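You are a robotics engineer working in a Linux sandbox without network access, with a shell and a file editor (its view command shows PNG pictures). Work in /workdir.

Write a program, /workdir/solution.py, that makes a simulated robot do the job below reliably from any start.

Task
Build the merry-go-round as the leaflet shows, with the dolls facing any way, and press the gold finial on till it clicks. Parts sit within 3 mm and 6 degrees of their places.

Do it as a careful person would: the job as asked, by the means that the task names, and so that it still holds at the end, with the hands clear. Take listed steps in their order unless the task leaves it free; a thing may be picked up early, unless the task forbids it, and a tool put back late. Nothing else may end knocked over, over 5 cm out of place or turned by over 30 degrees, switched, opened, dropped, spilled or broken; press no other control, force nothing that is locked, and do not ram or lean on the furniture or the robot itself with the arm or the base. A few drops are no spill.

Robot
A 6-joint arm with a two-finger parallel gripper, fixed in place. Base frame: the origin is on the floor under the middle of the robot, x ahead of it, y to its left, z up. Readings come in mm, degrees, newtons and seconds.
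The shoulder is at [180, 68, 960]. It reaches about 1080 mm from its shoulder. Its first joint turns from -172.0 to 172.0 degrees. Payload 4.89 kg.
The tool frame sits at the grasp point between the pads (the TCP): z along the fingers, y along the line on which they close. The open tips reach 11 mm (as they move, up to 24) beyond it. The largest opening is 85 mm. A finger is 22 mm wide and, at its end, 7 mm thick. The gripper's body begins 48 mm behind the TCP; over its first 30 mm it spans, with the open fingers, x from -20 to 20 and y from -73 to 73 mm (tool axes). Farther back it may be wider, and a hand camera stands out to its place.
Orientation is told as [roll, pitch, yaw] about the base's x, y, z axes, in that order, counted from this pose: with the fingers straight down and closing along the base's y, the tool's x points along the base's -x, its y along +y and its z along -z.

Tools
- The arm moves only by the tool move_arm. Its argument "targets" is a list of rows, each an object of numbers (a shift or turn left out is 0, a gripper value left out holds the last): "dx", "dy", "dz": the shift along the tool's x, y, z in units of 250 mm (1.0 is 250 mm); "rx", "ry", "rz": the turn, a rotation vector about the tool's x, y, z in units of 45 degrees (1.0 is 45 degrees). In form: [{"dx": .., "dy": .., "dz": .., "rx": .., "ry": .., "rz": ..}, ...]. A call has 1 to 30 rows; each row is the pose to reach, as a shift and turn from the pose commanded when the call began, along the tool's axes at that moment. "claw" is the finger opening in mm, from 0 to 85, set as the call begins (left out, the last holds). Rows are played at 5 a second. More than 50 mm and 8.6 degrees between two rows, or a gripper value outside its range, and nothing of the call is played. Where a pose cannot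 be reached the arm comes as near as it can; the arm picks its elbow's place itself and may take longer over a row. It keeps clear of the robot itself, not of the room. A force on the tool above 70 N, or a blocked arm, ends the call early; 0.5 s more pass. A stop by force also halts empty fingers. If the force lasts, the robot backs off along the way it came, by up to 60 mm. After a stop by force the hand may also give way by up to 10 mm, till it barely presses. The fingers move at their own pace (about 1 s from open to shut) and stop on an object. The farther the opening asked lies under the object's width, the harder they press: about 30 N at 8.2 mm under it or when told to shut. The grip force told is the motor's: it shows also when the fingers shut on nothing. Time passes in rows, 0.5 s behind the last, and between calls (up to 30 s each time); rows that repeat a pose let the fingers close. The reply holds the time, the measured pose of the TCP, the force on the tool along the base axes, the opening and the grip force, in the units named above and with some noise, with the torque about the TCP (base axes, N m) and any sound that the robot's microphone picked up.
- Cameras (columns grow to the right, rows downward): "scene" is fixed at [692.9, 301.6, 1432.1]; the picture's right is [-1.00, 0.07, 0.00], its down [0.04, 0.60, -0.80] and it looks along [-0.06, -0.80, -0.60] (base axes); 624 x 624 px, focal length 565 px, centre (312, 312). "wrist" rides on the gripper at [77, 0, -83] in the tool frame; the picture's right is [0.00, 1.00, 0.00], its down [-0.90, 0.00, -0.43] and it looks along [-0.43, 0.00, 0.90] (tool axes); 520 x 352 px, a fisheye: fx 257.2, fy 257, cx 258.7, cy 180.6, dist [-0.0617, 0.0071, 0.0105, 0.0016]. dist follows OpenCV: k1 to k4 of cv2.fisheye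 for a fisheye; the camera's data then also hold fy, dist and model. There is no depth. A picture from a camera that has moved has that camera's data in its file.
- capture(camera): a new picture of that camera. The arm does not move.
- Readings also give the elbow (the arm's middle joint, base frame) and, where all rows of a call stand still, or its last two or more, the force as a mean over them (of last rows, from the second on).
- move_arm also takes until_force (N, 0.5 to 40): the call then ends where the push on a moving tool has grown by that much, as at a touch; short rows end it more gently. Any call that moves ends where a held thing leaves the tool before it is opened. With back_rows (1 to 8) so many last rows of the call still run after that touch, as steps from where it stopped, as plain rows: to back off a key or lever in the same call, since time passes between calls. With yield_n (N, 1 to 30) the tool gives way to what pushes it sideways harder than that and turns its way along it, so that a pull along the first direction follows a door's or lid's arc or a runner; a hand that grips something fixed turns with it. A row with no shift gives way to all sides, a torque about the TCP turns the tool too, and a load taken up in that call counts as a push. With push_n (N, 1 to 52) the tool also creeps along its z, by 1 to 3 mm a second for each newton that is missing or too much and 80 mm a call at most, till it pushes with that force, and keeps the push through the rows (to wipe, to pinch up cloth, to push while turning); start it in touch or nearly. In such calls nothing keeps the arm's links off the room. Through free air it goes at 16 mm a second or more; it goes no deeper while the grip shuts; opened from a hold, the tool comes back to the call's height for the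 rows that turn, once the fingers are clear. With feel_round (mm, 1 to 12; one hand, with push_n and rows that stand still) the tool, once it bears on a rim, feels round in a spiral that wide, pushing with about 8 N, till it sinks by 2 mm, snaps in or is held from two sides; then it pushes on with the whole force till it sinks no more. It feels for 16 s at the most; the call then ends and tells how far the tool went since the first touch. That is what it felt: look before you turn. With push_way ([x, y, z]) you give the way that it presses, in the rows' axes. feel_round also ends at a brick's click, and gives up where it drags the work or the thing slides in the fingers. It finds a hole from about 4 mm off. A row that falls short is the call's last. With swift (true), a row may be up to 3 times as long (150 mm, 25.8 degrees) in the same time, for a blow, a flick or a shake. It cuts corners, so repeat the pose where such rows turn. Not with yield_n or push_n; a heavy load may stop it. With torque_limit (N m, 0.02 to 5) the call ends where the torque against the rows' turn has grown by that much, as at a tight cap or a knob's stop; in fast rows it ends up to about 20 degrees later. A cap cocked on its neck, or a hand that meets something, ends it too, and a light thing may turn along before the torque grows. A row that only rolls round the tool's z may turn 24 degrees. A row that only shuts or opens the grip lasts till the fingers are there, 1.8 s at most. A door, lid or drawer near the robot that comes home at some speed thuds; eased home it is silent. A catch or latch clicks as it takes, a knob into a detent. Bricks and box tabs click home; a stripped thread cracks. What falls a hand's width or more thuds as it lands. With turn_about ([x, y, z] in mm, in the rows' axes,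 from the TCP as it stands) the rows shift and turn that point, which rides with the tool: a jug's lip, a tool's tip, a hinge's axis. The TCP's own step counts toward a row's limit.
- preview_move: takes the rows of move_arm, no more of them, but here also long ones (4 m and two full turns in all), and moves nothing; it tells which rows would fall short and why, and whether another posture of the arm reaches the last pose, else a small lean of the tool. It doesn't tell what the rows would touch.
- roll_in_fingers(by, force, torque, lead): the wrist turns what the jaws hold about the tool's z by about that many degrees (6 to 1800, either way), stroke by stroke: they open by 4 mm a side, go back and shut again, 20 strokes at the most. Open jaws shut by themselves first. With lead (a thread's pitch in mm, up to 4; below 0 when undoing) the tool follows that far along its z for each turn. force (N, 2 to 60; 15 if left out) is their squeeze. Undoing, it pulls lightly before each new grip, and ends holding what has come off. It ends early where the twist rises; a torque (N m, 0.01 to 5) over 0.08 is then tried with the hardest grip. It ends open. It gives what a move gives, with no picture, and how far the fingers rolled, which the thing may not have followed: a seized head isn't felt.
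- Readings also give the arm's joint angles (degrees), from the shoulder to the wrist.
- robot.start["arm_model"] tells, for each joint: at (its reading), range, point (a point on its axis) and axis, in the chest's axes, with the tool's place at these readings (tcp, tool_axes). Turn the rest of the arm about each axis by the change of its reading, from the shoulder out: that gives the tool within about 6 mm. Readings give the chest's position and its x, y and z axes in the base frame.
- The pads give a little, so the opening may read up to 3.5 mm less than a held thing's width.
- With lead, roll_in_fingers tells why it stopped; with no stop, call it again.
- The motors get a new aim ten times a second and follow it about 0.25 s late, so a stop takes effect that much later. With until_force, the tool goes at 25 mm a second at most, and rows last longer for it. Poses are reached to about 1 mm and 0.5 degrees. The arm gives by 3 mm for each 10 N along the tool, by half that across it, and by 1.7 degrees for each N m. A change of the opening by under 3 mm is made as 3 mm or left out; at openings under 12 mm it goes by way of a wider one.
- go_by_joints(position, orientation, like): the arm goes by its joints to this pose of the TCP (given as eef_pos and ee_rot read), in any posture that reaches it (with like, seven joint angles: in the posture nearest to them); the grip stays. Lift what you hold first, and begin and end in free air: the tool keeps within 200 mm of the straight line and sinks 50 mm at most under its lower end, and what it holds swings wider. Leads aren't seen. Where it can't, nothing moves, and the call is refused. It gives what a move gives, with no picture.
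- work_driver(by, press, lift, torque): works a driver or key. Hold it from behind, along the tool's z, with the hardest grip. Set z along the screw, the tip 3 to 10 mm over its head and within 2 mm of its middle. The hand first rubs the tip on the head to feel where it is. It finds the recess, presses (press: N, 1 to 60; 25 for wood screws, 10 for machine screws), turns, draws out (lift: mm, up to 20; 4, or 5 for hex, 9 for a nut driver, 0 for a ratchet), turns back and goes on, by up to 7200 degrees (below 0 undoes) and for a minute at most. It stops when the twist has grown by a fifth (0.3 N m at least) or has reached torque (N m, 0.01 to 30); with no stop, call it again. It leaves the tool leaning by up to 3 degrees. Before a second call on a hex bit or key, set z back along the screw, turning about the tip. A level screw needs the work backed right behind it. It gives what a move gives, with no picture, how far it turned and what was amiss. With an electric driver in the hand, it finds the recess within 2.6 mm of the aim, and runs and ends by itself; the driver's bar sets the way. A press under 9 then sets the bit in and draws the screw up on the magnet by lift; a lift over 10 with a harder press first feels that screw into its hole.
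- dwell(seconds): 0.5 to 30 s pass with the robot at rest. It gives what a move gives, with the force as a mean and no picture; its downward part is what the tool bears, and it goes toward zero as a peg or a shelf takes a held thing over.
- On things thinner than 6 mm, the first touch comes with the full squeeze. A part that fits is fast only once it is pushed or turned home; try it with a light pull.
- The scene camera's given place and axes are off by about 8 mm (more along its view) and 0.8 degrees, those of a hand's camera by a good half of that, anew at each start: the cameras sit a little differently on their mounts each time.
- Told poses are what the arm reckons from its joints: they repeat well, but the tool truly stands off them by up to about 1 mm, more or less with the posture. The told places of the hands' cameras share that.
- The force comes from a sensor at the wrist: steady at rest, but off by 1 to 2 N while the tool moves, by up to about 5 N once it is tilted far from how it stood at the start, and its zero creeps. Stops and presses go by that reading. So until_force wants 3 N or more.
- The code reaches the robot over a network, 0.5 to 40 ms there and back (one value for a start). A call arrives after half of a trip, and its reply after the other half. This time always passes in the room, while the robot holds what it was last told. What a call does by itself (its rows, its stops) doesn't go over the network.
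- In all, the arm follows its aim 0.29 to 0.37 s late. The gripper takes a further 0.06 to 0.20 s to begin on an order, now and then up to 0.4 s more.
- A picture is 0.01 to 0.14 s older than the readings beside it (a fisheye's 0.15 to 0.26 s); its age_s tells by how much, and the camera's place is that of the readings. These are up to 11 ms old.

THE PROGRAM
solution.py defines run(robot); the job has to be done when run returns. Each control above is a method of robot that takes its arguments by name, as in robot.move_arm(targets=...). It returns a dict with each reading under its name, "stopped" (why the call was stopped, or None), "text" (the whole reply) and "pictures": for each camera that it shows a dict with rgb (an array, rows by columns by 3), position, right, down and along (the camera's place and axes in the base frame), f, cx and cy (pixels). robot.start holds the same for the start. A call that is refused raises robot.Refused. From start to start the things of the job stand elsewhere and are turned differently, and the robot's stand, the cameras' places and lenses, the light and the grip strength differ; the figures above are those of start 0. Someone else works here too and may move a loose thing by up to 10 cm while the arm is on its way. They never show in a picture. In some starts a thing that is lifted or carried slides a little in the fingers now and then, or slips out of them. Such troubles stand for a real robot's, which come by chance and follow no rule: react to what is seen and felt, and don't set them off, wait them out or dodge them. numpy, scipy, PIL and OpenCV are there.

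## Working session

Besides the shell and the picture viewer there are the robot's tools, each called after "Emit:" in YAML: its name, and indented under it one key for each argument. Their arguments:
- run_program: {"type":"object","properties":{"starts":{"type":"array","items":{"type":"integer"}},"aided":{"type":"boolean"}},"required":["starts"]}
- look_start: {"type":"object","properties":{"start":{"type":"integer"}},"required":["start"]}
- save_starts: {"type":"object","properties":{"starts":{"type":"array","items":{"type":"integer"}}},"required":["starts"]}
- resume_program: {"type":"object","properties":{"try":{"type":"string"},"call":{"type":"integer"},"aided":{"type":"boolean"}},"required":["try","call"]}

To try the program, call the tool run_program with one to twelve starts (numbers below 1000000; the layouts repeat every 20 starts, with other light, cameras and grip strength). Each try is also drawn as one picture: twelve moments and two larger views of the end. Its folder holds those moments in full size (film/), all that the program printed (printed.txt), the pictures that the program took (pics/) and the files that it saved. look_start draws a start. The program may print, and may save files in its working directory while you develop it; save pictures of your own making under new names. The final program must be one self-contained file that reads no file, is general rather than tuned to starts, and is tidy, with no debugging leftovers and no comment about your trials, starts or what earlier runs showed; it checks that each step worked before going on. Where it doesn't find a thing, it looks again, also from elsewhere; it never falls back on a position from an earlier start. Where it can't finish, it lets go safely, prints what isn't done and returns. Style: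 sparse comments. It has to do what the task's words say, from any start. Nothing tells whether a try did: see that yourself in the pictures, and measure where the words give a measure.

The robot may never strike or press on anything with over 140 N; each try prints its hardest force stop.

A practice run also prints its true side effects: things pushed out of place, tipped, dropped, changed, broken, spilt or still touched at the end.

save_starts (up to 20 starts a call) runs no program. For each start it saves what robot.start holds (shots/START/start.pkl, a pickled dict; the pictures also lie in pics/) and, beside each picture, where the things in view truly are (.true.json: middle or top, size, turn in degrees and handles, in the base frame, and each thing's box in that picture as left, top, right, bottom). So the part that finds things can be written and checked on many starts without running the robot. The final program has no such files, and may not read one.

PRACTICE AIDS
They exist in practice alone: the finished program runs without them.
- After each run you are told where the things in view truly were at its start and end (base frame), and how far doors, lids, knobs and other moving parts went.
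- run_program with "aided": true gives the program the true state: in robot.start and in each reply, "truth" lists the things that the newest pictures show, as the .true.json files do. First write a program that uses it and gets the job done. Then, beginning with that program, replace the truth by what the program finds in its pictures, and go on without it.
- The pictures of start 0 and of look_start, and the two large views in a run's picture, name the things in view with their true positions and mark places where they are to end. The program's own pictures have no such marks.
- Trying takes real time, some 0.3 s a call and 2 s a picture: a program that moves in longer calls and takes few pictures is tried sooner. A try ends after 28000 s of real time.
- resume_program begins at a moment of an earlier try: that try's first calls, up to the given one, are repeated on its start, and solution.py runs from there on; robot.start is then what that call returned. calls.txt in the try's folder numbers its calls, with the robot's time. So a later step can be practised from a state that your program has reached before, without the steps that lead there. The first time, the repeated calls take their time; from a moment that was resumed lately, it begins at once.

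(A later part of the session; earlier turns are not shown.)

```bash
cd /workdir; cat src/l_job.py
```

```text
# ---------------------------------------------------------------- the job

@dataclass(frozen=True)
class Seat:
    """A part's place: its foot's height when home and where it meets the axle or hole.

    The hand may stop short of home by drop; push is the force that counts as a touch at the entry.
    """
    kind: str
    foot: float
    entry: float = AXLE_TOP
    drop: float = 0.0
    radius: float = 0.0
    angle: float = 0.0
    push: float = 4.0


RIDERS = (("red tub", "yellow doll", 0), ("red tub", "yellow doll", 180), ("blue tub", "green doll", 90), ("blue tub", "green doll", 270))
SEATS = ([Seat("ring", 18), Seat("deck", 26), Seat("column", 58)]
         + [Seat(tub, 36, 42, 0, SEAT_CIRCLE, angle) for tub, _, angle in RIDERS]
         + [Seat(doll, 41, 58, 5.5, SEAT_CIRCLE, angle) for _, doll, angle in RIDERS]
         + [Seat("pole", 30, 42, 0, POLE_CIRCLE, angle) for angle in (135, 45, 225, 315)]
         + [Seat("canopy", 107), Seat("collar", 157), Seat("finial", 167, drop=7, push=9)])
PECKS = [0 * UP] + [0.38 * np.sqrt(i) * heading(137.5 * i) for i in range(27)]


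class Job(Handler):
    """Builds the toy seat by seat."""

    def __init__(self, robot):
        super().__init__(robot)
        self.done, self.setbacks, self.centre, self.turn, self.pressed = [], Counter(), None, 0.0, False

    def pending(self):
        return [seat for seat in SEATS if seat not in self.done or (seat.kind == "finial" and not self.pressed)]

    def home(self, seat, above=0.0):
        return Part(seat.kind, self.centre + seat.radius * heading(self.turn + seat.angle) + UP * (seat.foot + above), rot(UP * self.turn), 1.0,
                    sunk=seat.entry - seat.foot if seat.radius and not above else 0.0)

    def goals(self, seat):
        return turned(self.home(seat, seat.drop + 0.01), SHAPES[seat.kind].period or 10)

    def rebuild(self):
        self.built = [Part("plinth", self.centre, np.eye(3), 1.0)] + [self.home(seat) for seat in self.done]

    def settle(self, seat):
        self.done.append(seat)
        self.rebuild()

    def spin_of(self, deck, views):
        """How far the deck seems to have spun: by the colours of its riders or, without any, by its holes."""
        riders = [part for part in self.built if part.kind.endswith(("tub", "doll"))]
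        if not riders:
            return wrap(bearing(read_turn(deck, views).R[:, 0]) - self.turn)
        spins = np.arange(-180.0, 180, 2)
        merit = -np.abs(spins) / 1000
        for part in riders:
            rim = part.world(np.array([0.8 * part.shape.radius * heading(angle) + 21 * UP for angle in range(0, 360, 30)]))
            points = deck.p * [1, 1, 0] + (rim - self.centre * [1, 1, 0]) @ rot(spins[:, None] * UP).transpose(0, 2, 1)
            merit += votes(views, part.shape.colour, points)[0].mean(1)
        return spins[merit.argmax()]

    def sight_toy(self, views, shifts=(0 * UP,), reaches=(8, 5, 3, 2, 2)):
        """Measures where the toy stands and how its deck is turned; tells whether the views show it."""
        def fitted(shift, spin=0.0):
            R = rot(UP * spin)
            toy = [part.carried(self.centre + shift - R @ self.centre, R) for part in self.built]
            body = [part for part in toy if part.shape.radius > 30][-1]
            others = toy + ([self.held.carried(*views[0].tool)] if self.held else [])
            return refine(body, views, around(body, (8, 8, 0.5), (0.15, 0.15, 6)), reaches, others)

        fit = max(map(fitted, shifts), key=lambda fit: fit.score)
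        spin = self.spin_of(fit, views) if fit.kind == "deck" else 0.0
        if abs(spin) > 6:
            say("  spin?", spin, fit.score)
            fit = max(fit, fitted((fit.p - self.centre) * [1, 1, 0], spin), key=lambda fit: fit.score)
        say("toy", fit.kind, fit.p, "turn", bearing(fit.R[:, 0]), "s", fit.score, "moved", apart(fit.p, self.centre), "| true", true_of(self, "deck"))
        if fit.score < CONVINCING:
            return False
        self.centre = np.r_[fit.p[:2], self.board.z]
        if fit.kind == "deck":
            self.turn = bearing(fit.R[:, 0])
        self.rebuild()
        return True

    def find_toy(self):
        """Looks at the toy from several sides, also where it has been pushed; gives the views."""
        views = self.look_round(self.centre + UP * 50, distance=290)
        if not self.sight_toy(views):
            grid = [np.array([x, y, 0.0]) for x in range(-100, 101, 20) for y in range(-100, 101, 20)]
            self.sight_toy(views[:1], grid, (14, 8, 4))
            if not self.sight_toy(views):
                raise Trouble("the toy is not to be seen")
        return views

    def sits(self, seat, views):
        """Whether the views show a part at home."""
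        home = self.home(seat, seat.drop if seat.kind == "finial" and not self.pressed else 0.0)
        fit = refine(home, views, around(home, (0.6, 0.6, 0.6), (0.4, 0.4, 3)), (3, 2, 2), self.built)
        if fit.score < SURE:
            fit = refine(home, views, around(home, (2, 2, 2), (1.5, 1.5, 8)), (6, 4, 3, 2), self.built)
        say("sits", seat.kind, seat.angle, "s", fit.score, "off", fit.middle - home.middle, "tilt", angle_between(fit.axis, UP),
            "turn", bearing(read_turn(fit, views).R[:, 0]) - self.turn if fit.shape.period else "")
        return fit.score > 0.25 and np.linalg.norm(fit.middle - home.middle) < 3.5 and angle_between(fit.axis, UP) < 8

    def candidates(self, kind):
        """The loose parts of a kind, the sure ones if there are any, the nearest first."""
        parts = [part for part in self.loose if part.kind == kind and part.score > CONVINCING]
        return sorted([part for part in parts if part.score > SURE] or parts, key=lambda part: apart(part.p, self.arm.chain.points[0]))

    def choose(self, seat):
        """The part to take next with its planner and grip, and whether that grip serves for the seat."""
        plan = self.planner(self.goals(seat), HOLDS[seat.kind].leans)
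        for examined in (False, True):
            if not any(part.score > SURE for part in self.candidates(seat.kind)):
                self.search(seat.kind, next((part.middle for part in self.loose if part.kind == seat.kind), None))
            parts, options = self.candidates(seat.kind), []
            if not parts:
                self.setbacks[seat] += 2
                raise Trouble("it is not to be found")
            for part in parts:
                grip = plan(part)
                options += [(part, plan, grip, True)] if grip else []
                if grip and grip.cost < 16:
                    break
            if options:
                return min(options, key=lambda option: option[2].cost)
            if not examined:
                self.examine(parts[0])
        for part in itertools.chain(parts, itertools.chain.from_iterable(self.in_the_way(part, plan) for part in parts)):
            way = self.way_to_shift(part)
            if way:
                return (part, *way, False)
        raise Trouble("the hand cannot get at it")

    def take(self, seat):
        for _ in range(8):
            part, plan, grip, serves = self.choose(seat)
            if self.grasp(part, plan, grip):
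                if serves and self.place_for(self.goals(seat)):
                    return
                self.set_down()
        raise Trouble("it could not be taken")

    def line_up(self, held, foot, turn, rises):
        """Brings the held part upright over a point, correcting for the joints' friction while it sinks through the rises."""
        arm, period = self.arm, held.shape.period
        for i, rise in enumerate(rises):
            now = held.carried(*arm.pose)
            error = foot + UP * rise - now.p
            twist = turn_of(swing(now.axis, UP)) + UP * (wrap(turn - bearing(now.R[:, 0]), period) if period else 0)
            if i > 1 and np.linalg.norm(error[:2]) < 0.2 and np.linalg.norm(twist) < 0.4:
                break
            gain = 0.8 if i else 1.0
            R = rot(gain * twist)
            pose = (now.p + error * [gain, gain, 1] + R @ (arm.aim[0] - now.p), R @ arm.aim[1])
            arm.go(arm.line(*pose, step=6) + [pose])

    def sink(self, held, seat):
        """Lowers the held part till it touches; gives its foot's height over the board."""
        arm = self.arm
        end = seat.foot + seat.drop if seat.radius and seat.drop else seat.foot - 5
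        stages = ((max(seat.entry - 22, end), dict(step=1.3, until_force=seat.push)),
                  (seat.foot + 10, dict(step=5, until_force=10, yield_n=2.5)), (end, dict(step=1.5, until_force=5)))
        for level, options in stages:
            way = held.carried(*arm.pose).p[2] - self.board.z - level
            if way > 1.5 and arm.shift(-UP * way, **options):
                break
        if not self.holding():
            raise Trouble("it is no longer in the fingers")
        return held.carried(*arm.pose).p[2] - self.board.z

    def insert(self, seat):
        """Carries the held part to its seat and lowers it home; gives its pose in the tool."""
        arm = self.arm
        for _ in range(3):
            place = self.place_for(self.goals(seat))
            if not place:
                raise Trouble("it sits askew in the fingers")
            self.travel((place[0] + UP * (seat.entry + 15 - seat.foot - seat.drop), place[1]))
            view, home, before = self.look(), self.home(seat), self.held
            self.sight_held(view)
            if seat.kind not in ("deck", "canopy") and not self.sight_toy([view]) and seat.radius:
                raise Trouble("the deck is not where it was")
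            if apart(home.p, self.home(seat).p) < 4 and angle_between(before.axis, self.held.axis) < 3 and np.linalg.norm(before.p - self.held.p) < 4:
                break
        held = self.held.carried(*view.tool).within(*arm.pose)
        spot, height, misses = self.home(seat).p * [1, 1, 0], seat.entry, 0
        while misses < len(PECKS):
            self.line_up(held, spot + PECKS[misses] + UP * (self.board.z + height), self.turn, (8, 6.5, 5.2, 4, 3))
            say("  lined", held.carried(*arm.pose).p - spot - UP * self.board.z, turn_of(swing(held.carried(*arm.pose).axis, UP)))
            reached = self.sink(held, seat)
            say("  sunk", held.carried(*arm.pose).p - spot - UP * self.board.z, "misses", misses)
            if reached < seat.foot - 4.2:
                raise Trouble("it met nothing where its seat should be")
            # A part that has slid in the fingers comes home early, each time at the same height.
            early = reached < min(seat.foot + 6.8, seat.entry - 6.5) and abs(reached + 1 - height) < 1
            if reached <= seat.foot + seat.drop + 1.8 or early:
                return held
            if reached < height - 5:
                spot, misses = held.carried(*arm.pose).p * [1, 1, 0], 0
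            height, misses = min(reached + 1, seat.entry + 6), misses + 1
        raise Trouble("it does not go home")

    def askew(self):
        return wrap(self.board.yaw - self.turn, 180)

    def square_deck(self):
        """Turns the deck back along the board, as far as there is room, by the part that has just gone into it."""
        arm, (p, R), error = self.arm, self.arm.aim, self.askew()
        if abs(error) > 1.2:
            turns = [rot(UP * error * share) for share in np.linspace(0, 1, 3 + int(abs(error)))[1:]]
            poses = [(self.centre + turn @ (p - self.centre), turn @ R) for turn in turns]
            free = self.way_test(arm.gap, self.posts(self.built))
            poses = poses[:5] + list(itertools.takewhile(lambda pose: free([pose, (pose[0] + UP * 60, pose[1])]), poses[5:]))
            arm.play(poses, until_force=8)
            self.turn += wrap(yaw_of(arm.pose[1]) - yaw_of(R))

    def clicked(self):
        return "snap" in self.arm.heard or "click" in self.arm.heard

    def press_in_grip(self, held, seat):
        arm = self.arm
        for _ in range(6):
            if self.clicked() or held.carried(*arm.pose).p[2] < self.board.z + seat.foot - 3:
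                break
            arm.shift(-UP * 3, step=1.0, until_force=25)
        self.pressed = self.clicked()

    def press_from_above(self, seat):
        """Presses on the finial's point with the end of one shut finger."""
        arm, R = self.arm, attitude(yaw_of(self.arm.aim[1]))
        top = self.home(seat).at(SHAPES[seat.kind].height)
        self.travel((top + R[:, 1] * 3.5 + UP * (tip_reach(0) + 25), R), claw=0)
        arm.set_claw(0)
        met = arm.shift(-UP * 42, step=1.0, until_force=34)
        self.pressed = self.clicked() or (met and -5 < arm.pose[0][2] - tip_reach(0) - top[2] < 0.5)
        arm.shift(UP * 50, step=15)
        if not self.pressed:
            raise Trouble("it did not click")

    def fill(self, seat):
        arm = self.arm
        say("=====", seat, self.robot.n)
        self.take(seat)
        arm.heard = ""
        held = self.insert(seat)
        if seat.radius and not seat.drop:
            self.square_deck()
        if seat.kind == "finial":
            self.press_in_grip(held, seat)
        self.settle(seat)
        self.release(max(AXLE_TOP + 20 - seat.foot, 60))
        if self.room_at(arm.aim) > 6:
            arm.set_claw(85)
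        views = [self.look()]
        if not (self.sight_toy(views) and self.sits(seat, views)):
            self.inspect([seat], self.find_toy())

    def inspect(self, seats, views):
        """Checks these seats in views of the toy; a part that is not at home is searched for and counts as loose again."""
        empty = [seat for seat in seats if not self.sits(seat, views) and not self.sits(seat, self.look_round(self.home(seat).middle, 2))]
        for seat in empty:
            self.done.remove(seat)
        self.rebuild()
        self.take_stock(views, self.centre, 220)
        for seat in empty:
            if self.missing()[seat.kind] > 0:
                self.search(seat.kind, self.centre)
            self.loose = [part for part in self.loose if part.kind != seat.kind or part.stance != "upright"
                          or np.linalg.norm(part.middle - self.home(seat).middle) > 3.5]
            if self.missing()[seat.kind] > 0:
                print(f"The {seat.kind} was felt to go home and is seen nowhere else.")
                self.loose = [part for part in self.loose if part.kind != seat.kind or part.score > SURE]
                self.settle(seat)

    def check_deck(self):
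        """Inspects all that the canopy will cover; a deck that has spun is to be turned back by setting a pole anew."""
        self.inspect(self.in_view(), self.find_toy())
        poles = [seat for seat in self.done if seat.kind == "pole" and self.setbacks[seat] < 3]
        if poles and abs(self.askew()) > 4 and self.pending()[0].kind == "canopy":
            seat = min(poles, key=lambda seat: self.setbacks[seat])
            self.done.remove(seat)
            self.rebuild()
            self.loose.append(self.home(seat))

    def in_view(self):
        """The filled seats that a look at the toy can show."""
        kinds = [seat.kind for seat in self.done]
        if "canopy" in kinds:
            return self.done[kinds.index("canopy"):]
        return [seat for seat in self.done if seat.kind != "ring" or "deck" not in kinds]

    def recover(self, seat):
        """Frees the hand after a setback and finds out how things stand."""
        arm, spot, lost = self.arm, self.arm.pose[0], None
        if self.held and self.holding():
            way = self.board.z + AXLE_TOP + 15 - self.held.carried(*arm.pose).p[2]
            if apart(spot, self.centre) < 120 and way > 0:
                arm.shift(UP * (min(way, 45) if seat.radius else way), step=5, until_force=12, yield_n=2.5)
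            self.set_down()
        elif self.held:
            lost, self.held = self.held.kind, None
        near = apart(spot, self.centre) < 200
        if lost and not near:
            self.search(lost, spot)
        if near or self.missing()[seat.kind] > 0:
            views = self.find_toy()
            if self.missing()[seat.kind] > 0 and self.sits(seat, views):
                self.settle(seat)
            self.inspect(self.in_view(), views)
        if lost and near and self.missing()[lost] > 0:
            self.search(lost, spot)

    def begin(self):
        self.survey()
        if self.missing()["plinth"]:
            self.search("plinth", None)
        plinths = [part for part in self.loose if part.kind == "plinth"]
        if not plinths:
            raise Stuck("the plinth is not to be found")
        self.loose.remove(plinths[0])
        self.centre, self.turn = np.r_[plinths[0].p[:2], self.board.z], self.board.yaw
        self.rebuild()
        say("plinth", self.centre, "missing", {k: n for k, n in self.missing().items() if n})

    def build(self):
        self.begin()
        upset = inspected = False
        while self.pending():
            seat = self.pending()[0]
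            try:
                if upset:
                    self.recover(seat)
                    upset = inspected = False
                elif seat.kind == "canopy" and not inspected:
                    self.check_deck()
                    inspected = True
                else:
                    self.setbacks[seat] += 1
                    inspected = False
                    (self.press_from_above if seat in self.done else self.fill)(seat)
            except Trouble as trouble:
                print(f"{seat.kind}: {trouble}")
                say("TROUBLE", seat.kind, trouble)
                self.arm.mishaps.append(self.arm.pose)
                self.setbacks[seat] += upset
                upset = True
            if self.setbacks[seat] > 7 and seat in self.pending():
                raise Stuck(f"the {seat.kind} could not be fitted")

    def stand_clear(self):
        """Sets down what the hand holds and draws back from the table."""
        arm = self.arm
        if self.held and self.holding():
            self.set_down()
        self.held = None
        self.travel((self.board.world([0, -170, 300]), attitude(yaw_of(arm.aim[1]))))


def run(robot):
    job = Job(robot)
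    try:
        job.build()
    except (Stuck, Trouble) as problem:
        print(f"Stopped: {problem}.")
    try:
        if job.board:
            job.stand_clear()
    except (Stuck, Trouble) as problem:
        print(f"The hand could not draw back: {problem}.")
    left = [seat.kind for seat in job.pending()]
    print(f"Not done: {', '.join(left)}." if left else "The merry-go-round is built.")
```

```bash
cd /workdir; cat src/a_base.py src/b_view.py src/c_hand.py src/d_board.py
```

```text
"""Builds the toy merry-go-round of the leaflet and presses its finial on."""
import itertools
from collections import Counter
from dataclasses import dataclass, field, replace
from functools import lru_cache

import cv2
import numpy as np
from scipy import ndimage as ndi
from scipy.optimize import least_squares, minimize
from scipy.spatial.transform import Rotation

UP = np.array([0.0, 0.0, 1.0])
DOWNWARD = np.diag([-1.0, 1.0, -1.0])


class Trouble(Exception):
    """A step did not work; it may be tried again."""


class Stuck(Exception):
    """The job cannot go on."""


def unit(v):
    return v / (np.linalg.norm(v, axis=-1, keepdims=True) + 1e-12)


def rot(vector):
    return Rotation.from_rotvec(vector, degrees=True).as_matrix()


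def turn_of(matrix):
    return Rotation.from_matrix(matrix).as_rotvec(degrees=True)


def heading(angle):
    return np.array([np.cos(np.radians(angle)), np.sin(np.radians(angle)), 0.0])


def bearing(v):
    return np.degrees(np.arctan2(v[1], v[0]))


def wrap(angle, period=360.0):
    return (angle + period / 2) % period - period / 2


def apart(a, b):
    return float(np.hypot(a[0] - b[0], a[1] - b[1]))


def angle_between(a, b):
    return float(np.degrees(np.arccos(np.clip(unit(a) @ unit(b), -1, 1))))


def swing(a, b):
    """The shortest rotation that takes direction a to b."""
    axis = np.cross(a, b)
    if np.linalg.norm(axis) < 1e-9:
        axis = np.cross(a, [0.6, 0.8, 0.1])
    return rot(unit(axis) * angle_between(a, b))


def attitude(yaw, lean=0.0):
    """Tool axes; a positive lean brings the hand camera over the fingertips."""
    return rot(UP * yaw) @ rot([0, lean, 0]) @ DOWNWARD


def ramp(x, low, high):
    return np.clip((x - low) / (high - low), 0, 1)


# ---------------------------------------------------------------- pictures

def greenness(r, g, b):
    return np.log(g) - 0.55 * np.log(r) - 0.45 * np.log(b)


def pale(r, g, b):
    return ramp(r, 1.15, 1.45) * ramp(-greenness(r, g, b), -0.14, -0.08)


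COLOURS = {
    "table": lambda r, g, b: ramp(greenness(r, g, b), 0.04, 0.11) * ramp(-np.abs(np.log(r / b)), -0.6, -0.4) * ramp(g / r, 0.9, 1.0),
    "grey": lambda r, g, b: ramp(-np.abs(greenness(r, g, b)), -0.1, -0.06) * ramp(-np.abs(np.log(r / b) + 0.05), -0.5, -0.35) * ramp(g, 0.3, 0.4),
    "teal": lambda r, g, b: ramp((np.minimum(g, b) - r) / g, 0.15, 0.35) * ramp(g / b, 0.72, 0.85),
    "red": lambda r, g, b: ramp((r - np.maximum(g, b)) / r, 0.18, 0.42) * ramp((b - g) / r, -0.22, -0.12) * ramp((g - b) / r, -0.2, -0.1),
    "blue": lambda r, g, b: np.interp((b - np.maximum(r, g)) / b, (0.12, 0.28, 0.55), (0, 0.55, 1.25)),
    "green": lambda r, g, b: ramp((g - np.maximum(r, b)) / g, 0.17, 0.33),
    "yellow": lambda r, g, b: (0.6 * ramp((r - b) / r, 0.4, 0.62) * ramp((g - b) / r, 0.16, 0.3)
                               + 0.5 * ramp((r - b) / r, 0.16, 0.3) * ramp((g - b) / r, 0.08, 0.16) * ramp(r / g, 0.95, 1.05)),
    "warm": lambda r, g, b: ramp((r - b) / r, 0.16, 0.34) * ramp(r / g, 0.95, 1.08),
    "striped": lambda r, g, b: 0.6 * COLOURS["warm"](r, g, b) + 0.6 * ramp((r - b) / r, 0.4, 0.62) * ramp((g - b) / r, 0.05, 0.16),
    "orange": lambda r, g, b: -g / r,
    "head": lambda r, g, b: np.interp(g / r, (0.36, 0.48, 0.76, 0.88), (0, 1, 1, 0)) * ramp((g - b) / r, 0.04, 0.12) * ramp(b / r, 0.08, 0.18),
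    "paper": pale,
    "white": lambda r, g, b: pale(r, g, b) * ramp(b / r, 0.7, 0.85),
    "wood": lambda r, g, b: np.maximum(pale(r, g, b) * ramp(-b / r, -0.98, -0.9), ramp((r - b) / r, 0.1, 0.24) * ramp(r / g, 0.96, 1.04)) * ramp(g / r, 0.55, 0.68),
    "canopy": lambda r, g, b: np.maximum(COLOURS["red"](r, g, b), np.maximum(pale(r, g, b), COLOURS["wood"](r, g, b))),
    "light": lambda r, g, b: 1.8 * np.log((r + g + b) / 3),
    "plain": lambda r, g, b: -4 * np.hypot(np.log(r / b) - 0.03, 2.5 * greenness(r, g, b)),
    "chalk": lambda r, g, b: ramp(r, 0.6, 0.9) * ramp(-np.abs(greenness(r, g, b)), -0.13, -0.08) * ramp(b / r, 0.6, 0.74),
    "pink": lambda r, g, b: ramp((r - g) / r, 0.15, 0.25) * ramp((b - g) / r, 0.03, 0.09),
}


class View:
    """One picture with its camera."""

    def __init__(self, picture, mount=np.zeros(6), tool=None, gap=85.0):
        self.rgb = np.asarray(picture["rgb"])[..., :3].astype(np.float32)
        self.told_p = np.array(picture["position"], float)
        self.told_R = Rotation.from_matrix(np.array([picture[k] for k in ("right", "down", "along")]).T).as_matrix()
        self.f = np.array([picture["f"], picture.get("fy", picture["f"])])
        self.c = np.array([picture["cx"], picture["cy"]])
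        self.k = picture.get("dist")
        self.tool, self.gap = tool, gap
        self.open = np.ones(self.rgb.shape[:2], np.float32)
        self.grey, self.maps = np.full(3, 110.0, np.float32), {}
        self.remount(mount)
        if self.k is not None:
            rows, columns = np.indices(self.open.shape)
            self.open[np.hypot(columns - self.c[0], rows - self.c[1]) > 0.96 * self.f[0]] = 0
        if tool is not None:
            for low, high in hand_boxes(gap, fingers_only=True):
                self.blank(box_corners(low - 1.5, high + 1.5) @ tool[1].T + tool[0])

    def remount(self, mount):
        self.p = self.told_p + self.told_R @ mount[:3]
        self.R = self.told_R @ rot(mount[3:])

    def _radial(self, t):
        s = t * t
        return 1 + s * (self.k[0] + s * (self.k[1] + s * (self.k[2] + s * self.k[3])))

    def project(self, points):
        q = (points - self.p) @ self.R
        if self.k is None:
            return q[..., :2] / np.maximum(q[..., 2:], 1.0) * self.f + self.c
        r = np.hypot(q[..., 0], q[..., 1]) + 1e-9
        t = np.minimum(np.arctan2(r, q[..., 2]), 1.5)
        return q[..., :2] * (t * self._radial(t) / r)[..., None] * self.f + self.c

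    def ray(self, uv):
        a = (np.asarray(uv, float) - self.c) / self.f
        if self.k is None:
            return unit(np.concatenate([a, np.ones_like(a[..., :1])], -1)) @ self.R.T
        r = t = np.linalg.norm(a, axis=-1, keepdims=True) + 1e-9
        for _ in range(8):
            t = r / self._radial(t)
        return np.concatenate([a / r * np.sin(t), np.cos(t)], -1) @ self.R.T

    def on_level(self, uv, z):
        d = self.ray(uv)
        return self.p + d * ((z - self.p[2]) / np.minimum(d[..., 2:], -0.02))

    @staticmethod
    def sample(image, uv, how=cv2.INTER_LINEAR):
        flat = np.asarray(uv, np.float32).reshape(-1, 2)
        rows = np.pad(flat, ((0, -len(flat) % 256 or 256), (0, 0))).reshape(-1, 256, 2)
        out = cv2.remap(image, rows, None, how).reshape((-1,) + image.shape[2:])
        return out[:len(flat)].reshape(np.shape(uv)[:-1] + image.shape[2:])

    def shows(self, uv):
        return self.sample(self.open, uv) > 0.99

    def balance(self, board, fallback):
        """Takes the board's grey as the measure of the light's colour and strength."""
        u, v = np.meshgrid(np.linspace(-410, 410, 83), np.linspace(-150, 150, 31))
        points = board.world(np.stack([u, v, 0 * u], -1).reshape(-1, 3))
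        pixels = np.round(self.project(points) / 3) * 3
        pixels = np.unique(pixels[self.shows(pixels)], axis=0)
        rgb = self.sample(self.rgb, pixels) + 1
        logs = np.log(rgb / fallback * fallback.mean())
        plain = (np.abs(logs[:, 1] - 0.55 * logs[:, 0] - 0.45 * logs[:, 2]) < 0.08) & (np.abs(logs[:, 0] - logs[:, 2]) < 0.4)
        rgb = rgb[plain & (rgb.mean(1) > 35) & (rgb.mean(1) < 175)]
        self.grey, self.maps = np.median(rgb, axis=0) if len(rgb) > 40 else fallback, {}

    def colour(self, name):
        if name not in self.maps:
            if "rgb" not in self.maps:
                tint = self.grey / self.grey.mean() / np.float32([0.95, 1.0, 1.05])
                self.maps["rgb"] = (cv2.GaussianBlur(self.rgb, (0, 0), 0.7) / tint + 4) / (self.grey.mean() + 4)
            self.maps[name] = np.float32(COLOURS[name](*np.moveaxis(self.maps["rgb"], -1, 0)))
        return self.maps[name]

    def blank(self, edges):
        """Leaves out the part of the picture that a convex body covers."""
        steps = np.linspace(0, 1, 7)[:, None, None, None]
        points = (edges[:, None] * steps + edges[None] * (1 - steps)).reshape(-1, 3)
        points = points[(points - self.p) @ self.R[:, 2] > 5]
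        if len(points) > 2:
            hull = cv2.convexHull(self.project(points).clip(-4000, 4000).astype(np.float32))
            cv2.fillConvexPoly(self.open, np.round(hull).astype(np.int32), 0)


# ---------------------------------------------------------------- the hand's shape

CAMERA_AT = np.array([77.0, 0.0, -83.0])


def tip_reach(gap):
    """How far the fingertips stand beyond the TCP at an opening."""
    return 11.0 + 0.93 * (np.sqrt(57.15 ** 2 - (gap / 2 - 4.9) ** 2) - 43.0)


def hand_boxes(gap, fingers_only=False, tip=None):
    tip, half = tip or tip_reach(gap), gap / 2
    boxes = []
    for low, high in (((-11, half, tip - 24), (11, half + 7.5, tip)),
                      ((-11, half, tip - 38), (11, half + 13, tip - 24)),
                      ((-15, half + 4, tip - 52), (15, half + 30, tip - 34)),
                      ((-19.5, half / 2 + 4, -62), (19.5, half / 2 + 52, tip - 48)),
                      ((-19.5, 0, -100), (19.5, half / 3 + 59, -58))):
        boxes += [(low, high), ((low[0], -high[1], low[2]), (high[0], -low[1], high[2]))]
    boxes.append(((-20, -38, -85), (20, 38, -48)))
    if not fingers_only:
        boxes += [((-53, -17, -118), (-30, 17, -83)), ((64, -13, -112), (94, 13, -80)), ((35, -7, -130), (70, 7, -103))]
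    return [(np.array(low, float), np.array(high, float)) for low, high in boxes]


def box_corners(low, high):
    return np.array([[x, y, z] for x in (low[0], high[0]) for y in (low[1], high[1]) for z in (low[2], high[2])])


@lru_cache(maxsize=64)
def hand_points(gap, closing_to):
    """Points on the fingers' ends and on the rest of the hand, in the tool's frame."""
    clouds = []
    for i, (low, high) in enumerate(hand_boxes(gap, tip=tip_reach(closing_to))):
        ticks = [np.linspace(a, b, 2 + int((b - a) / (4.5 if i < 4 else 9))) for a, b in zip(low, high)]
        points = np.stack(np.meshgrid(*ticks), -1).reshape(-1, 3)
        clouds.append(points[(np.isclose(points, low) | np.isclose(points, high)).any(1)])
    barrel = [37.5 * heading(a) - depth * UP for a in range(0, 360, 15) for depth in range(85, 201, 12)]
    return np.vstack(clouds[:4]), np.vstack(clouds[4:] + [barrel])
# ---------------------------------------------------------------- the board

BOARD_HALF = np.array([430.0, 170.0])
BOARD_THICK = 8.0
GRID_STEP = np.array([49.78, 49.35])


class Board:
    """The grey project board: u runs along it, v away from the robot."""

    def __init__(self, x):
        self.x = np.array(x, float)
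        self.centre, self.z, self.yaw = self.x[:3], self.x[2], self.x[3]
        self.axes = rot(UP * self.yaw)

    def world(self, local):
        return np.asarray(local, float) @ self.axes.T + self.centre

    def local(self, points):
        return (points - self.centre) @ self.axes

    def inset(self, points):
        """How far points lie inside the board's edge."""
        return (BOARD_HALF - np.abs(self.local(points)[..., :2])).min(-1)

    def floor(self, points):
        return np.where(self.inset(points) > 0, self.z, self.z - BOARD_THICK)


def outline_score(views, x, margin):
    along, across = np.linspace(-0.95, 0.95, 30), np.linspace(-0.9, 0.9, 20)
    edge = np.array([(a, s, 0, s) for s in (-1, 1) for a in along] + [(s, a, s, 0) for s in (-1, 1) for a in across])
    offsets = np.array([0.3, 0.65, 1.0, -0.3, -0.65, -1.0])[:, None, None] * margin
    flat = edge[:, :2] * BOARD_HALF + offsets * edge[:, 2:]
    points = Board(x).world(np.concatenate([flat, 0 * flat[..., :1]], -1))
    total = 0.0
    for view in views:
        uv = view.project(points)
        green = view.sample(view.colour("table"), uv)
        total += ((green[:3] - green[3:]) * view.shows(uv).all(0)).mean()
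    return total / len(views)


def fit_outline(views, x, margins):
    for margin in margins:
        start = x + np.vstack([np.zeros(4), np.diag([margin, margin, margin, margin / 8]) / 2])
        x = minimize(lambda y: -outline_score(views, y, margin), x, method="Nelder-Mead",
                     options=dict(initial_simplex=start, xatol=0.5, fatol=1e-3)).x
    return x, outline_score(views, x, margins[-1])


def board_in_scene(view):
    """A first estimate from the fixed camera, searched for round each teal patch."""
    count, _, stats, centres = cv2.connectedComponentsWithStats((view.colour("teal") > 0.5).astype(np.uint8))
    guesses = []
    for i in 1 + np.argsort(-stats[1:count, cv2.CC_STAT_AREA])[:3]:
        for z in np.arange(620.0, 900.0, 30.0):
            spot = view.on_level(centres[i], z + 15)
            for yaw in bearing(spot) - 90 + np.arange(-72.0, 73.0, 6.0):
                for back in (0.0, 45.0):
                    x = np.r_[(spot - heading(yaw + 90) * back)[:2], z, yaw]
                    guesses.append((outline_score([view], x, 60), tuple(x)))
    fits = [fit_outline([view], np.array(x), (50, 25)) for _, x in sorted(guesses)[-6:]]
    x, score = max(fits, key=lambda fit: fit[1], default=(None, 0.0))
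    return Board(x) if score > 0.35 else None


def grid_ridges(view, board, reach):
    """Points of the board's printed lines, with where the picture shows them."""
    between = np.array([0.28, 0.5, 0.72])
    cells = [(i, j + b, 0, 1) for i in range(-8, 9) for j in range(-3, 3) for b in between]
    cells += [(i + b, j, 1, 0) for i in range(-8, 8) for j in range(-3, 4) for b in between]
    cells = np.array(cells)
    local = np.c_[cells[:, :2] * GRID_STEP, np.zeros(len(cells))]
    tangent = np.c_[cells[:, 2:], np.zeros(len(cells))]
    normal = tangent[:, [1, 0, 2]]
    distance = np.linalg.norm(board.world(local) - view.p, axis=1)
    local, tangent, normal = (a[distance < 440] for a in (local, tangent, normal))
    steps = np.arange(-reach - 6, reach + 6.1, 0.5)
    strip = local[:, None, None] + normal[:, None, None] * steps[:, None] + tangent[:, None, None] * np.arange(-4.0, 5, 2)[:, None, None]
    uv = view.project(board.world(strip))
    light = np.log(view.sample(view.rgb, uv, cv2.INTER_CUBIC).mean((1, 3)).clip(5))
    usable = view.shows(uv).all(1) & (view.sample(view.colour("grey"), uv).mean(1) > 0.5)
    usable = ndi.minimum_filter1d(usable, 21, axis=1, mode="constant")
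    ridge = -ndi.gaussian_filter1d(light, 2.5, axis=1, order=2) * usable
    ridge *= np.abs(np.roll(light, 9, 1) - np.roll(light, -9, 1)) < 0.08
    rows, i = np.arange(len(local)), ridge[:, 1:-1].argmax(1) + 1
    a, b, c = ridge[rows, i - 1], ridge[rows, i], ridge[rows, i + 1]
    found = local + normal * (steps[i] + 0.25 * (a - c) / np.minimum(a - 2 * b + c, -1e-9))[:, None]
    at = view.project(board.world(found))
    across = unit(view.project(board.world(found + tangent)) - at)[:, ::-1] * [1, -1]
    keep = (b > 0.0012) & (a > 0) & (c > 0)
    return local[keep], at[keep], across[keep]


def calibrate(views, board, height=None):
    """Finds the hand camera's true mounting and the board's place from its grid."""
    x = np.r_[np.zeros(6), fit_outline(views, board.x, (40, 20))[0]]

    def level(y):
        return y if height is None else np.r_[y[:8], height, y[9]]

    for reach, scale in ((20, 4.0), (14, 2.0), (6, 0.7), (3, 0.3), (3, 0.3)):
        seen = [grid_ridges(view, Board(x[6:]), reach) for view in views]

        def misfit(y):
            frame, out = Board(level(y)[6:]), [y[:6] / [30, 30, 30, 3, 3, 3]]
            for view, (local, at, across) in zip(views, seen):
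                view.remount(y[:6])
                out.append(((view.project(frame.world(local)) - at) * across).sum(1))
            return np.concatenate(out)

        x = level(least_squares(misfit, x, loss="cauchy", f_scale=scale).x)
        errors = np.abs(misfit(x)[6:])
    return x[:6], Board(x[6:]), int((errors < 0.5).sum()), float(np.median(errors))
```

```bash
cd /workdir; cat src/e_parts.py src/f_room.py
```

```text
# ---------------------------------------------------------------- the parts

def ball(radius, height):
    return [(radius * np.sin(a), height - radius * np.cos(a)) for a in np.linspace(0.15, np.pi - 0.15, 11)]


@dataclass
class Shape:
    """A turned part: convex pieces as (colour, [(radius, height)]), rims as (x, y, height, radius, bright side, facing).

    A pattern that repeats every period degrees has marks: (colour, sign, radius, height, angle, width in degrees).
    """
    pieces: list
    rims: list = field(default_factory=list)
    period: float = 0.0
    marks: tuple = ()
    reversible: bool = False

    def __post_init__(self):
        self.radius = max(r for _, outline in self.pieces for r, _ in outline)
        self.height = max(h for _, outline in self.pieces for _, h in outline)
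        turn = np.linspace(0, 2 * np.pi, 96 if self.radius > 30 else 40, endpoint=False)
        self.colour = self.pieces[0][0]
        self.skins = [np.array([(r * np.cos(a), r * np.sin(a), h) for r, h in outline for a in turn]) for _, outline in self.pieces]


def tube(colour, radius, height, bore, *pattern):
    rims = [(0, 0, height, bore, -1, 1), (0, 0, 0, bore, -1, -1)]
    if colour == "white":
        rims += [(0, 0, height, radius, 1, 1), (0, 0, 0, radius, 1, -1)]
    return Shape([(colour, [(radius, 0), (radius, height)])], rims, *pattern, reversible=True)


def tub(colour):
    return Shape([(colour, [(18.3, 0), (19.6, 0.6), (20.1, 2), (20.1, 20), (19.6, 21.4), (18.3, 22)])], [(0, 0, 22, 12.3, -1, 1)])


def doll(colour):
    return Shape([(colour, [(10.8, 0), (10.8, 19.2), (6, 37)]), ("head", ball(10.3, 45.7))])


DECK_TOP, SEAT_CIRCLE, POLE_CIRCLE = 16.0, 56.0, 76.0
AXLE_TOP, PLINTH_TOP = 178.0, 18.0

SHAPES = {
    "plinth": Shape([("teal", [(70, 0), (70, 11.5), (60, 16), (30, PLINTH_TOP)]),
                     ("warm", [(5, PLINTH_TOP), (5, AXLE_TOP - 11), (4, AXLE_TOP)])]),
    "ring": tube("white", 19.5, 8, 5.5),
    "deck": Shape([("wood", [(89, 0), (89, DECK_TOP)]), (None, [(15, DECK_TOP), (15, 32)])],
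                  [(0, 0, DECK_TOP, 89, 1, 1), (0, 0, 32, 5.5, -1, 1)]
                  + [(*(SEAT_CIRCLE * heading(90 * i))[:2], DECK_TOP, 20.6, -1, 1) for i in range(4)]
                  + [(*(POLE_CIRCLE * heading(45 + 90 * i))[:2], DECK_TOP, 5.5, -1, 1) for i in range(4)],
                  90, ("light", -1, POLE_CIRCLE, DECK_TOP, 45, 8)),
    "column": tube("striped", 15, 56.3, 5.3, 60, ("orange", 1, 10.5, 56, 15, 30)),
    "red tub": tub("red"),
    "blue tub": tub("blue"),
    "yellow doll": doll("yellow"),
    "green doll": doll("green"),
    "pole": Shape([("white", [(5, 0), (5, 84)])], reversible=True),
    "canopy": Shape([("canopy", [(94, 0), (94, 11.5), (17, 36.5)]), (None, [(16, 36), (16, 50)])], [(0, 0, 50, 5.5, -1, 1)],
                    60, ("red", 1, 65, 21, 15, 30)),
    "collar": Shape([("blue", [(12.5, 0), (14, 5), (12.5, 10)])], [(0, 0, 10, 6.3, -1, 1), (0, 0, 0, 6.3, -1, -1)], reversible=True),
    "finial": Shape([("yellow", [(10, 0), (12.2, 4), (13.3, 10), (13.3, 13), (12, 20), (7.4, 26)]), ("yellow", [(7.4, 26), (1.3, 36.5)])], [(0, 0, 0, 4.5, -1, -1)]),
}


@dataclass(eq=False)
class Part:
    """A part's pose: p is the middle of its foot, R's third column its axis."""
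    kind: str
    p: np.ndarray
    R: np.ndarray
    score: float = 0.0
    stance: str = "upright"
    sunk: float = 0.0

    @property
    def shape(self):
        return SHAPES[self.kind]

    @property
    def axis(self):
        return self.R[:, 2]

    @property
    def middle(self):
        return self.at(self.shape.height / 2)

    def at(self, height):
        return self.p + self.axis * height

    def world(self, local):
        return local @ self.R.T + self.p

    def carried(self, p, R):
        return replace(self, p=R @ self.p + p, R=R @ self.R)

    def within(self, p, R):
        return replace(self, p=R.T @ (self.p - p), R=R.T @ self.R)


def outlines(part, eye):
    """Each piece's outline as seen from a point: (corners in a flat view, corners on the part)."""
    toward = unit(part.middle - eye)
    if part.shape.radius > 30 and np.linalg.norm(part.middle - eye) < 220:
        toward = unit(toward + unit(-part.axis * np.sign((eye - part.p) @ part.axis)))
    frame = swing(UP, toward)

    def flat(points):
        q = (points - eye) @ frame
        return (q[:, :2] / np.maximum(q[:, 2:], 0.05 * np.linalg.norm(q, axis=1, keepdims=True)) * 1000).astype(np.float32)

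    hulls = []
    for skin in part.shape.skins:
        seen = flat(part.world(skin))
        order = cv2.convexHull(seen, returnPoints=False)[:, 0]
        hulls.append((seen[order], skin[order]))
    return flat, hulls


def inside(hull, points, margin=0.0):
    edge = unit(np.roll(hull, -1, 0) - hull)
    offset = points[:, None] - hull
    return (edge[:, 0] * offset[..., 1] - edge[:, 1] * offset[..., 0]).min(1) > -margin


def contour_points(view, part, spacing):
    """The part's visible edges: (colour or None for a rim, points on the part, pixels, outward normals)."""
    flat, hulls = outlines(part, view.p)
    eye = (view.p - part.p) @ part.R
    scale = view.f[0] / np.linalg.norm(part.middle - view.p)
    order = np.argsort([abs(np.clip(eye[2], s[:, 2].min(), s[:, 2].max()) - eye[2]) for s in part.shape.skins])
    found = []

    def add(colour, points, tangents, sign, keep):
        keep &= points[:, 2] >= part.sunk - 0.01
        uv = view.project(part.world(points))
        t = unit(view.project(part.world(points + 0.2 * tangents)) - uv)
        found.append((colour, points[keep], uv[keep], (sign * t[:, ::-1] * [1, -1])[keep]))

    for x, y, h, r, bright, facing in part.shape.rims:
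        if facing * unit(eye - [x, y, h])[2] > 0.4:
            a = np.linspace(0, 2 * np.pi, int(np.clip(2 * np.pi * r * scale / spacing, 12, 80)), endpoint=False)
            points = np.stack([x + r * np.cos(a), y + r * np.sin(a), h + 0 * a], 1)
            keep = np.ones(len(a), bool)
            for (hull, _), skin in zip(hulls, part.shape.skins):
                if facing > 0 and skin[:, 2].min() >= h - 0.1:
                    keep &= ~inside(hull, flat(part.world(points)), 15)
            add(None, points, np.stack([-np.sin(a), np.cos(a), 0 * a], 1), -facing * bright, keep)
    for i, ((colour, _), (hull, corners)) in enumerate(zip(part.shape.pieces, hulls)):
        if colour:
            run = np.r_[0, np.cumsum(np.linalg.norm(np.roll(hull, -1, 0) - hull, axis=1))]
            marks = np.linspace(0, run[-1], int(np.clip(run[-1] * view.f[0] / 1000 / spacing, 16, 90)), endpoint=False)
            k = np.searchsorted(run, marks, side="right") - 1
            step = (np.roll(corners, -1, 0) - corners)[k]
            points = corners[k] + step * ((marks - run[k]) / np.diff(run)[k])[:, None]
            keep = np.ones(len(k), bool)
            for j, (other, _) in enumerate(hulls):
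                behind = list(order).index(j) > list(order).index(i)
                if j != i and not (behind and part.shape.pieces[j][0] not in (None, colour)):
                    keep &= ~inside(other, flat(part.world(points)), 500 / view.f[0])
            add(colour, points, unit(step), 1, keep)
    return [entry for entry in found if len(entry[1])]


def edge_contrast(view, colour, strip):
    """How much more like the part it looks just inside each point of the strips than just outside."""
    def inner_outer(name):
        profile = ndi.uniform_filter1d(view.sample(view.colour(name), strip).mean(1), 3, axis=1)
        return np.roll(profile, 4, 1), np.roll(profile, -4, 1)

    def step(name):
        return np.subtract(*inner_outer(name)).clip(0, 1)

    if colour == "white":
        return np.maximum(step("light"), step("plain")) * inner_outer("chalk")[0]
    return step(colour or "light")


def measure_edges(view, part, reach, others):
    """Looks across each expected edge for the true one."""
    steps = np.arange(-reach - 4, reach + 4.1, 0.5)
    out = []
    for colour, points, uv, normal in contour_points(view, part, 3.0):
        keep = view.shows(uv + 3 * normal) & view.shows(uv - 3 * normal)
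        for other in others:
            flat, hulls = outlines(other, view.p)
            for (hull, corners) in hulls:
                where = part.world(points)
                nearer = np.linalg.norm(other.world(corners.mean(0)) - view.p) < np.linalg.norm(where - view.p, axis=1)
                if other.shape.radius > 30:
                    nearer = where[:, 2] < other.world(corners)[:, 2].max() - 3
                keep &= ~(nearer & inside(hull, flat(where), 2500 / view.f[0]))
        if not keep.any():
            continue
        points, uv, normal = points[keep], uv[keep], normal[keep]
        strip = uv[:, None, None] + normal[:, None, None] * steps[:, None] + (normal[:, ::-1] * [1, -1])[:, None, None] * np.array([-0.8, 0, 0.8])[:, None, None]
        rgb = view.sample(view.rgb, strip, cv2.INTER_CUBIC).mean(1) / view.grey.mean()
        slope = ndi.gaussian_filter1d(rgb, 1.6, axis=1, order=1)
        strength = np.linalg.norm(slope, axis=-1) if colour else -slope.sum(-1) / 1.7
        contrast = edge_contrast(view, colour, strip)
        peak = (strength >= np.roll(strength, 1, 1)) & (strength > np.roll(strength, -1, 1)) & (np.abs(steps) <= reach)
        merit = np.sqrt(strength.clip(0)) * contrast * peak * (1 - 0.4 * (steps / reach) ** 2)
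        rows, i = np.arange(len(uv)), merit[:, 1:-1].argmax(1) + 1
        a, b, c = strength[rows, i - 1], strength[rows, i], strength[rows, i + 1]
        offset = steps[i] + 0.25 * (a - c) / np.minimum(a - 2 * b + c, -1e-9)
        good = (merit[rows, i] > 0) & (contrast[rows, i] > 0.25) & (b > 0.012)
        out.append((points, normal, np.where(good, offset, 0), good * ramp(contrast[rows, i], 0.0, 0.6), np.full(len(uv), bool(colour))))
    return [np.concatenate(column) for column in zip(*out)] if out else None


def refine(part, views, prior, reaches=(8, 6, 4, 3, 2, 2), others=()):
    """Fits a part's pose to its edges. prior(part) gives the likely pose, a frame and the spreads in that frame."""
    others = [other for other in others if other.kind != part.kind or apart(other.p, part.p) > 8]
    swell = 0.0
    for reach in reaches:
        likely, frame, spread = prior(part)
        pivot = part.middle
        tilt = turn_of(part.R @ likely.R.T) if part.shape.period else turn_of(swing(likely.axis, part.axis))
        stiff = np.zeros((7, 7))
        stiff[:3, :3] = stiff[3:6, 3:6] = frame.T
        stiff[6, 6] = 1
        stiff /= np.r_[spread, 0.4][:, None]
        strain = stiff @ np.r_[pivot - likely.middle, tilt, swell]
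        rows, wanted, trust, hits, expected = [], [], [], 0.0, 0.0
        for view in views:
            near = [o for o in others if angle_between(o.middle - view.p, pivot - view.p) < np.degrees(
                (o.shape.height + 2 * o.shape.radius) / 1.5 / np.linalg.norm(o.middle - view.p)
                + (part.shape.height + 2 * part.shape.radius) / 2 / np.linalg.norm(pivot - view.p))]
            edges = measure_edges(view, part, reach, near)
            if edges is None:
                continue
            points, normal, offset, good, outer = edges
            where = part.world(points)
            uv = view.project(where)
            grad = np.stack([((view.project(where + 0.1 * e) - uv) * normal).sum(1) / 0.1 for e in np.eye(3)], 1)
            rows.append(np.c_[grad, np.radians(np.cross(where - pivot, grad)), outer])
            wanted.append(offset - swell * outer)
            trust.append(good * min(1.0, 20 / (good.sum() + 1e-9)) / 0.4 ** 2)
            hits += ((good > 0) * np.exp(-0.5 * (wanted[-1] / 1.0) ** 2)).sum()
            expected += len(offset)
        if not rows:
            return replace(part, score=0.0)
        J, wanted, trust = np.vstack(rows), np.concatenate(wanted), np.concatenate(trust)
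        step = np.zeros(7)
        for width in (reach, reach / 2, reach / 4, reach / 4):
            w = trust / (1 + ((J @ step - wanted) / max(width, 0.6)) ** 2) ** 1.5
            step = np.linalg.solve((J.T * w) @ J + stiff.T @ stiff + 1e-3 * np.eye(7), (J.T * w) @ wanted - stiff.T @ strain)
        if not any(x or y for x, y, *_ in part.shape.rims):
            step[3:6] -= part.axis * (part.axis @ step[3:6])
        turn, swell = rot(step[3:6]), swell + step[6]
        part = replace(part, p=pivot + step[:3] + turn @ (part.p - pivot), R=turn @ part.R, score=hits / (expected + 8))
    return part


def around(likely, shift=(8, 8, 1), turn=(1, 1, 10), frame=np.eye(3)):
    return lambda part: (likely, frame, np.r_[shift, turn])


def read_turn(part, views):
    """Turns a patterned part about its axis to where its marks are."""
    colour, sign, radius, height, angle, width = part.shape.marks
    angles = np.arange(0, 360, 0.5)
    outward, toward = np.array([heading(a) for a in angles]), unit(views[0].p - part.at(height)) @ part.R
    sideways = part.kind == "column" and len(views) == 1 and toward[2] < 0.4
    if sideways:
        radius, height = part.shape.radius, 0.8 * height
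    profile, weight = votes(views, colour, part.world(radius * outward + height * UP))
    weight = weight * (outward @ toward > 0.6) if sideways else weight
    fold = (-1, int(2 * part.shape.period))
    profile = (profile * weight).reshape(fold).sum(0) / (weight.reshape(fold).sum(0) + 1e-9)
    profile = ndi.gaussian_filter1d(sign * profile, 0.8 * width, mode="wrap")
    return replace(part, R=part.R @ rot(UP * wrap(angles[profile.argmax()] - angle, part.shape.period)))


def votes(views, colour, points):
    """The mean of a colour over the views that show the points, and how well they are shown."""
    total, weights = 0.0, 0.0
    for view in views:
        uv = view.project(points)
        weight = view.shows(uv) / (1 + (np.linalg.norm(points - view.p, axis=-1) / 400) ** 4)
        total, weights = total + weight * view.sample(view.colour(colour), uv), weights + weight
    return total / (weights + 1e-6), weights


# ---------------------------------------------------------------- the things round the parts

LEAFLET = np.array([427.0, 306.0])


def leaflet_points(board, x, flat):
    axes = board.axes @ rot(UP * x[2]) @ rot([-x[3], 0, 0])
    return board.world([x[0], x[1], -BOARD_THICK]) + flat[..., :1] * axes[:, 0] + flat[..., 1:] * axes[:, 2]


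def find_leaflet(views, board):
    """The leaflet's place along and behind the board, its turn and its tilt."""
    width, height = LEAFLET
    edge = np.array([(a * width, h, 0, s) for h, s in ((0, -1), (height, 1)) for a in np.linspace(-0.47, 0.47, 24)]
                    + [(s * width / 2, a * height, s, 0) for s in (-1, 1) for a in np.linspace(0.04, 0.96, 18)])

    def misfit(x, margin):
        offsets = np.array([0.3, 0.65, 1.0, -0.3, -0.65, -1.0])[:, None, None] * margin
        points, total = leaflet_points(board, x, edge[:, :2] + offsets * edge[:, 2:]), 0.0
        for view in views:
            uv = view.project(points)
            paper = view.sample(view.colour("paper"), uv)
            total += ((paper[:3] - paper[3:]) * view.shows(uv).all(0)).mean()
        return total

    guesses = [(u, v, yaw, 33) for u in range(-200, 201, 40) for v in range(190, 320, 30) for yaw in range(-24, 25, 12)]
    x = np.array(min(guesses, key=lambda guess: misfit(guess, 35)), float)
    for margin in (24, 10):
        start = x + np.vstack([np.zeros(4), np.diag([4, 4, 1, 1]) * margin / 8])
        x = minimize(misfit, x, (margin,), method="Nelder-Mead", options=dict(initial_simplex=start, xatol=0.5, fatol=1e-3)).x
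    return x


def leaflet_posts(board, x):
    flat = np.stack(np.meshgrid(np.linspace(-0.5, 0.5, 22), np.linspace(0.03, 1, 15)), -1).reshape(-1, 2) * LEAFLET
    points = leaflet_points(board, x - [0, 0, 0, 3], flat)
    back = leaflet_points(board, x + [0, 0, 0, 12], flat[-22:])
    back[:, 2] = points[-1, 2]
    return np.array([(px, py, 15.0, pz) for px, py, pz in np.vstack([points, back])])


def cloth_posts(views, board):
    u, v = np.meshgrid(np.arange(-760.0, 761, 14), np.arange(-300.0, 421, 14))
    points = board.world(np.stack([u, v, 0 * u - 3], -1))
    pink, weight = votes(views, "pink", points)
    patch = ndi.binary_opening((pink > 0.4) & (weight > 0.2) & (board.inset(points) < 0), np.ones((2, 2)))
    depth = 14 * ndi.distance_transform_edt(ndi.binary_fill_holes(patch))
    return np.c_[points[depth > 0][:, :2], np.full((depth > 0).sum(), 10.0), board.z - BOARD_THICK + np.minimum(1.2 * depth[depth > 0], 85)]


def posts_of(part):
    """Upright cylinders (x, y, radius, top) that cover a part."""
    posts = []
    tilt = np.hypot(*part.axis[:2])
    for _, outline in part.shape.pieces:
        radii, heights = np.array(outline, float).T
        levels = np.linspace(heights[0], heights[-1], 2 + int(np.ptp(radii) / 6 + np.ptp(heights) * tilt / 6))
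        for low, high in zip(levels, levels[1:]):
            radius = np.interp(np.linspace(low, high, 4), heights, radii).max()
            top = max(part.at(low)[2], part.at(high)[2]) + radius * tilt
            posts.append((*part.at((low + high) / 2)[:2], np.hypot(radius, tilt * (high - low) / 2), top))
    return np.array(posts)


def rack_posts(poles):
    """The bar that a row of poles stands in."""
    feet = np.array([pole.p for pole in poles])
    middle = feet.mean(0)
    along = np.linalg.svd(feet - middle)[2][0]
    half = np.abs((feet - middle) @ along).max() + 12
    return np.array([(*(middle + s * along)[:2], 18.0, middle[2] + RACK_HEIGHT) for s in np.linspace(-half, half, 13)])


RACK_HEIGHT = 18.0
```

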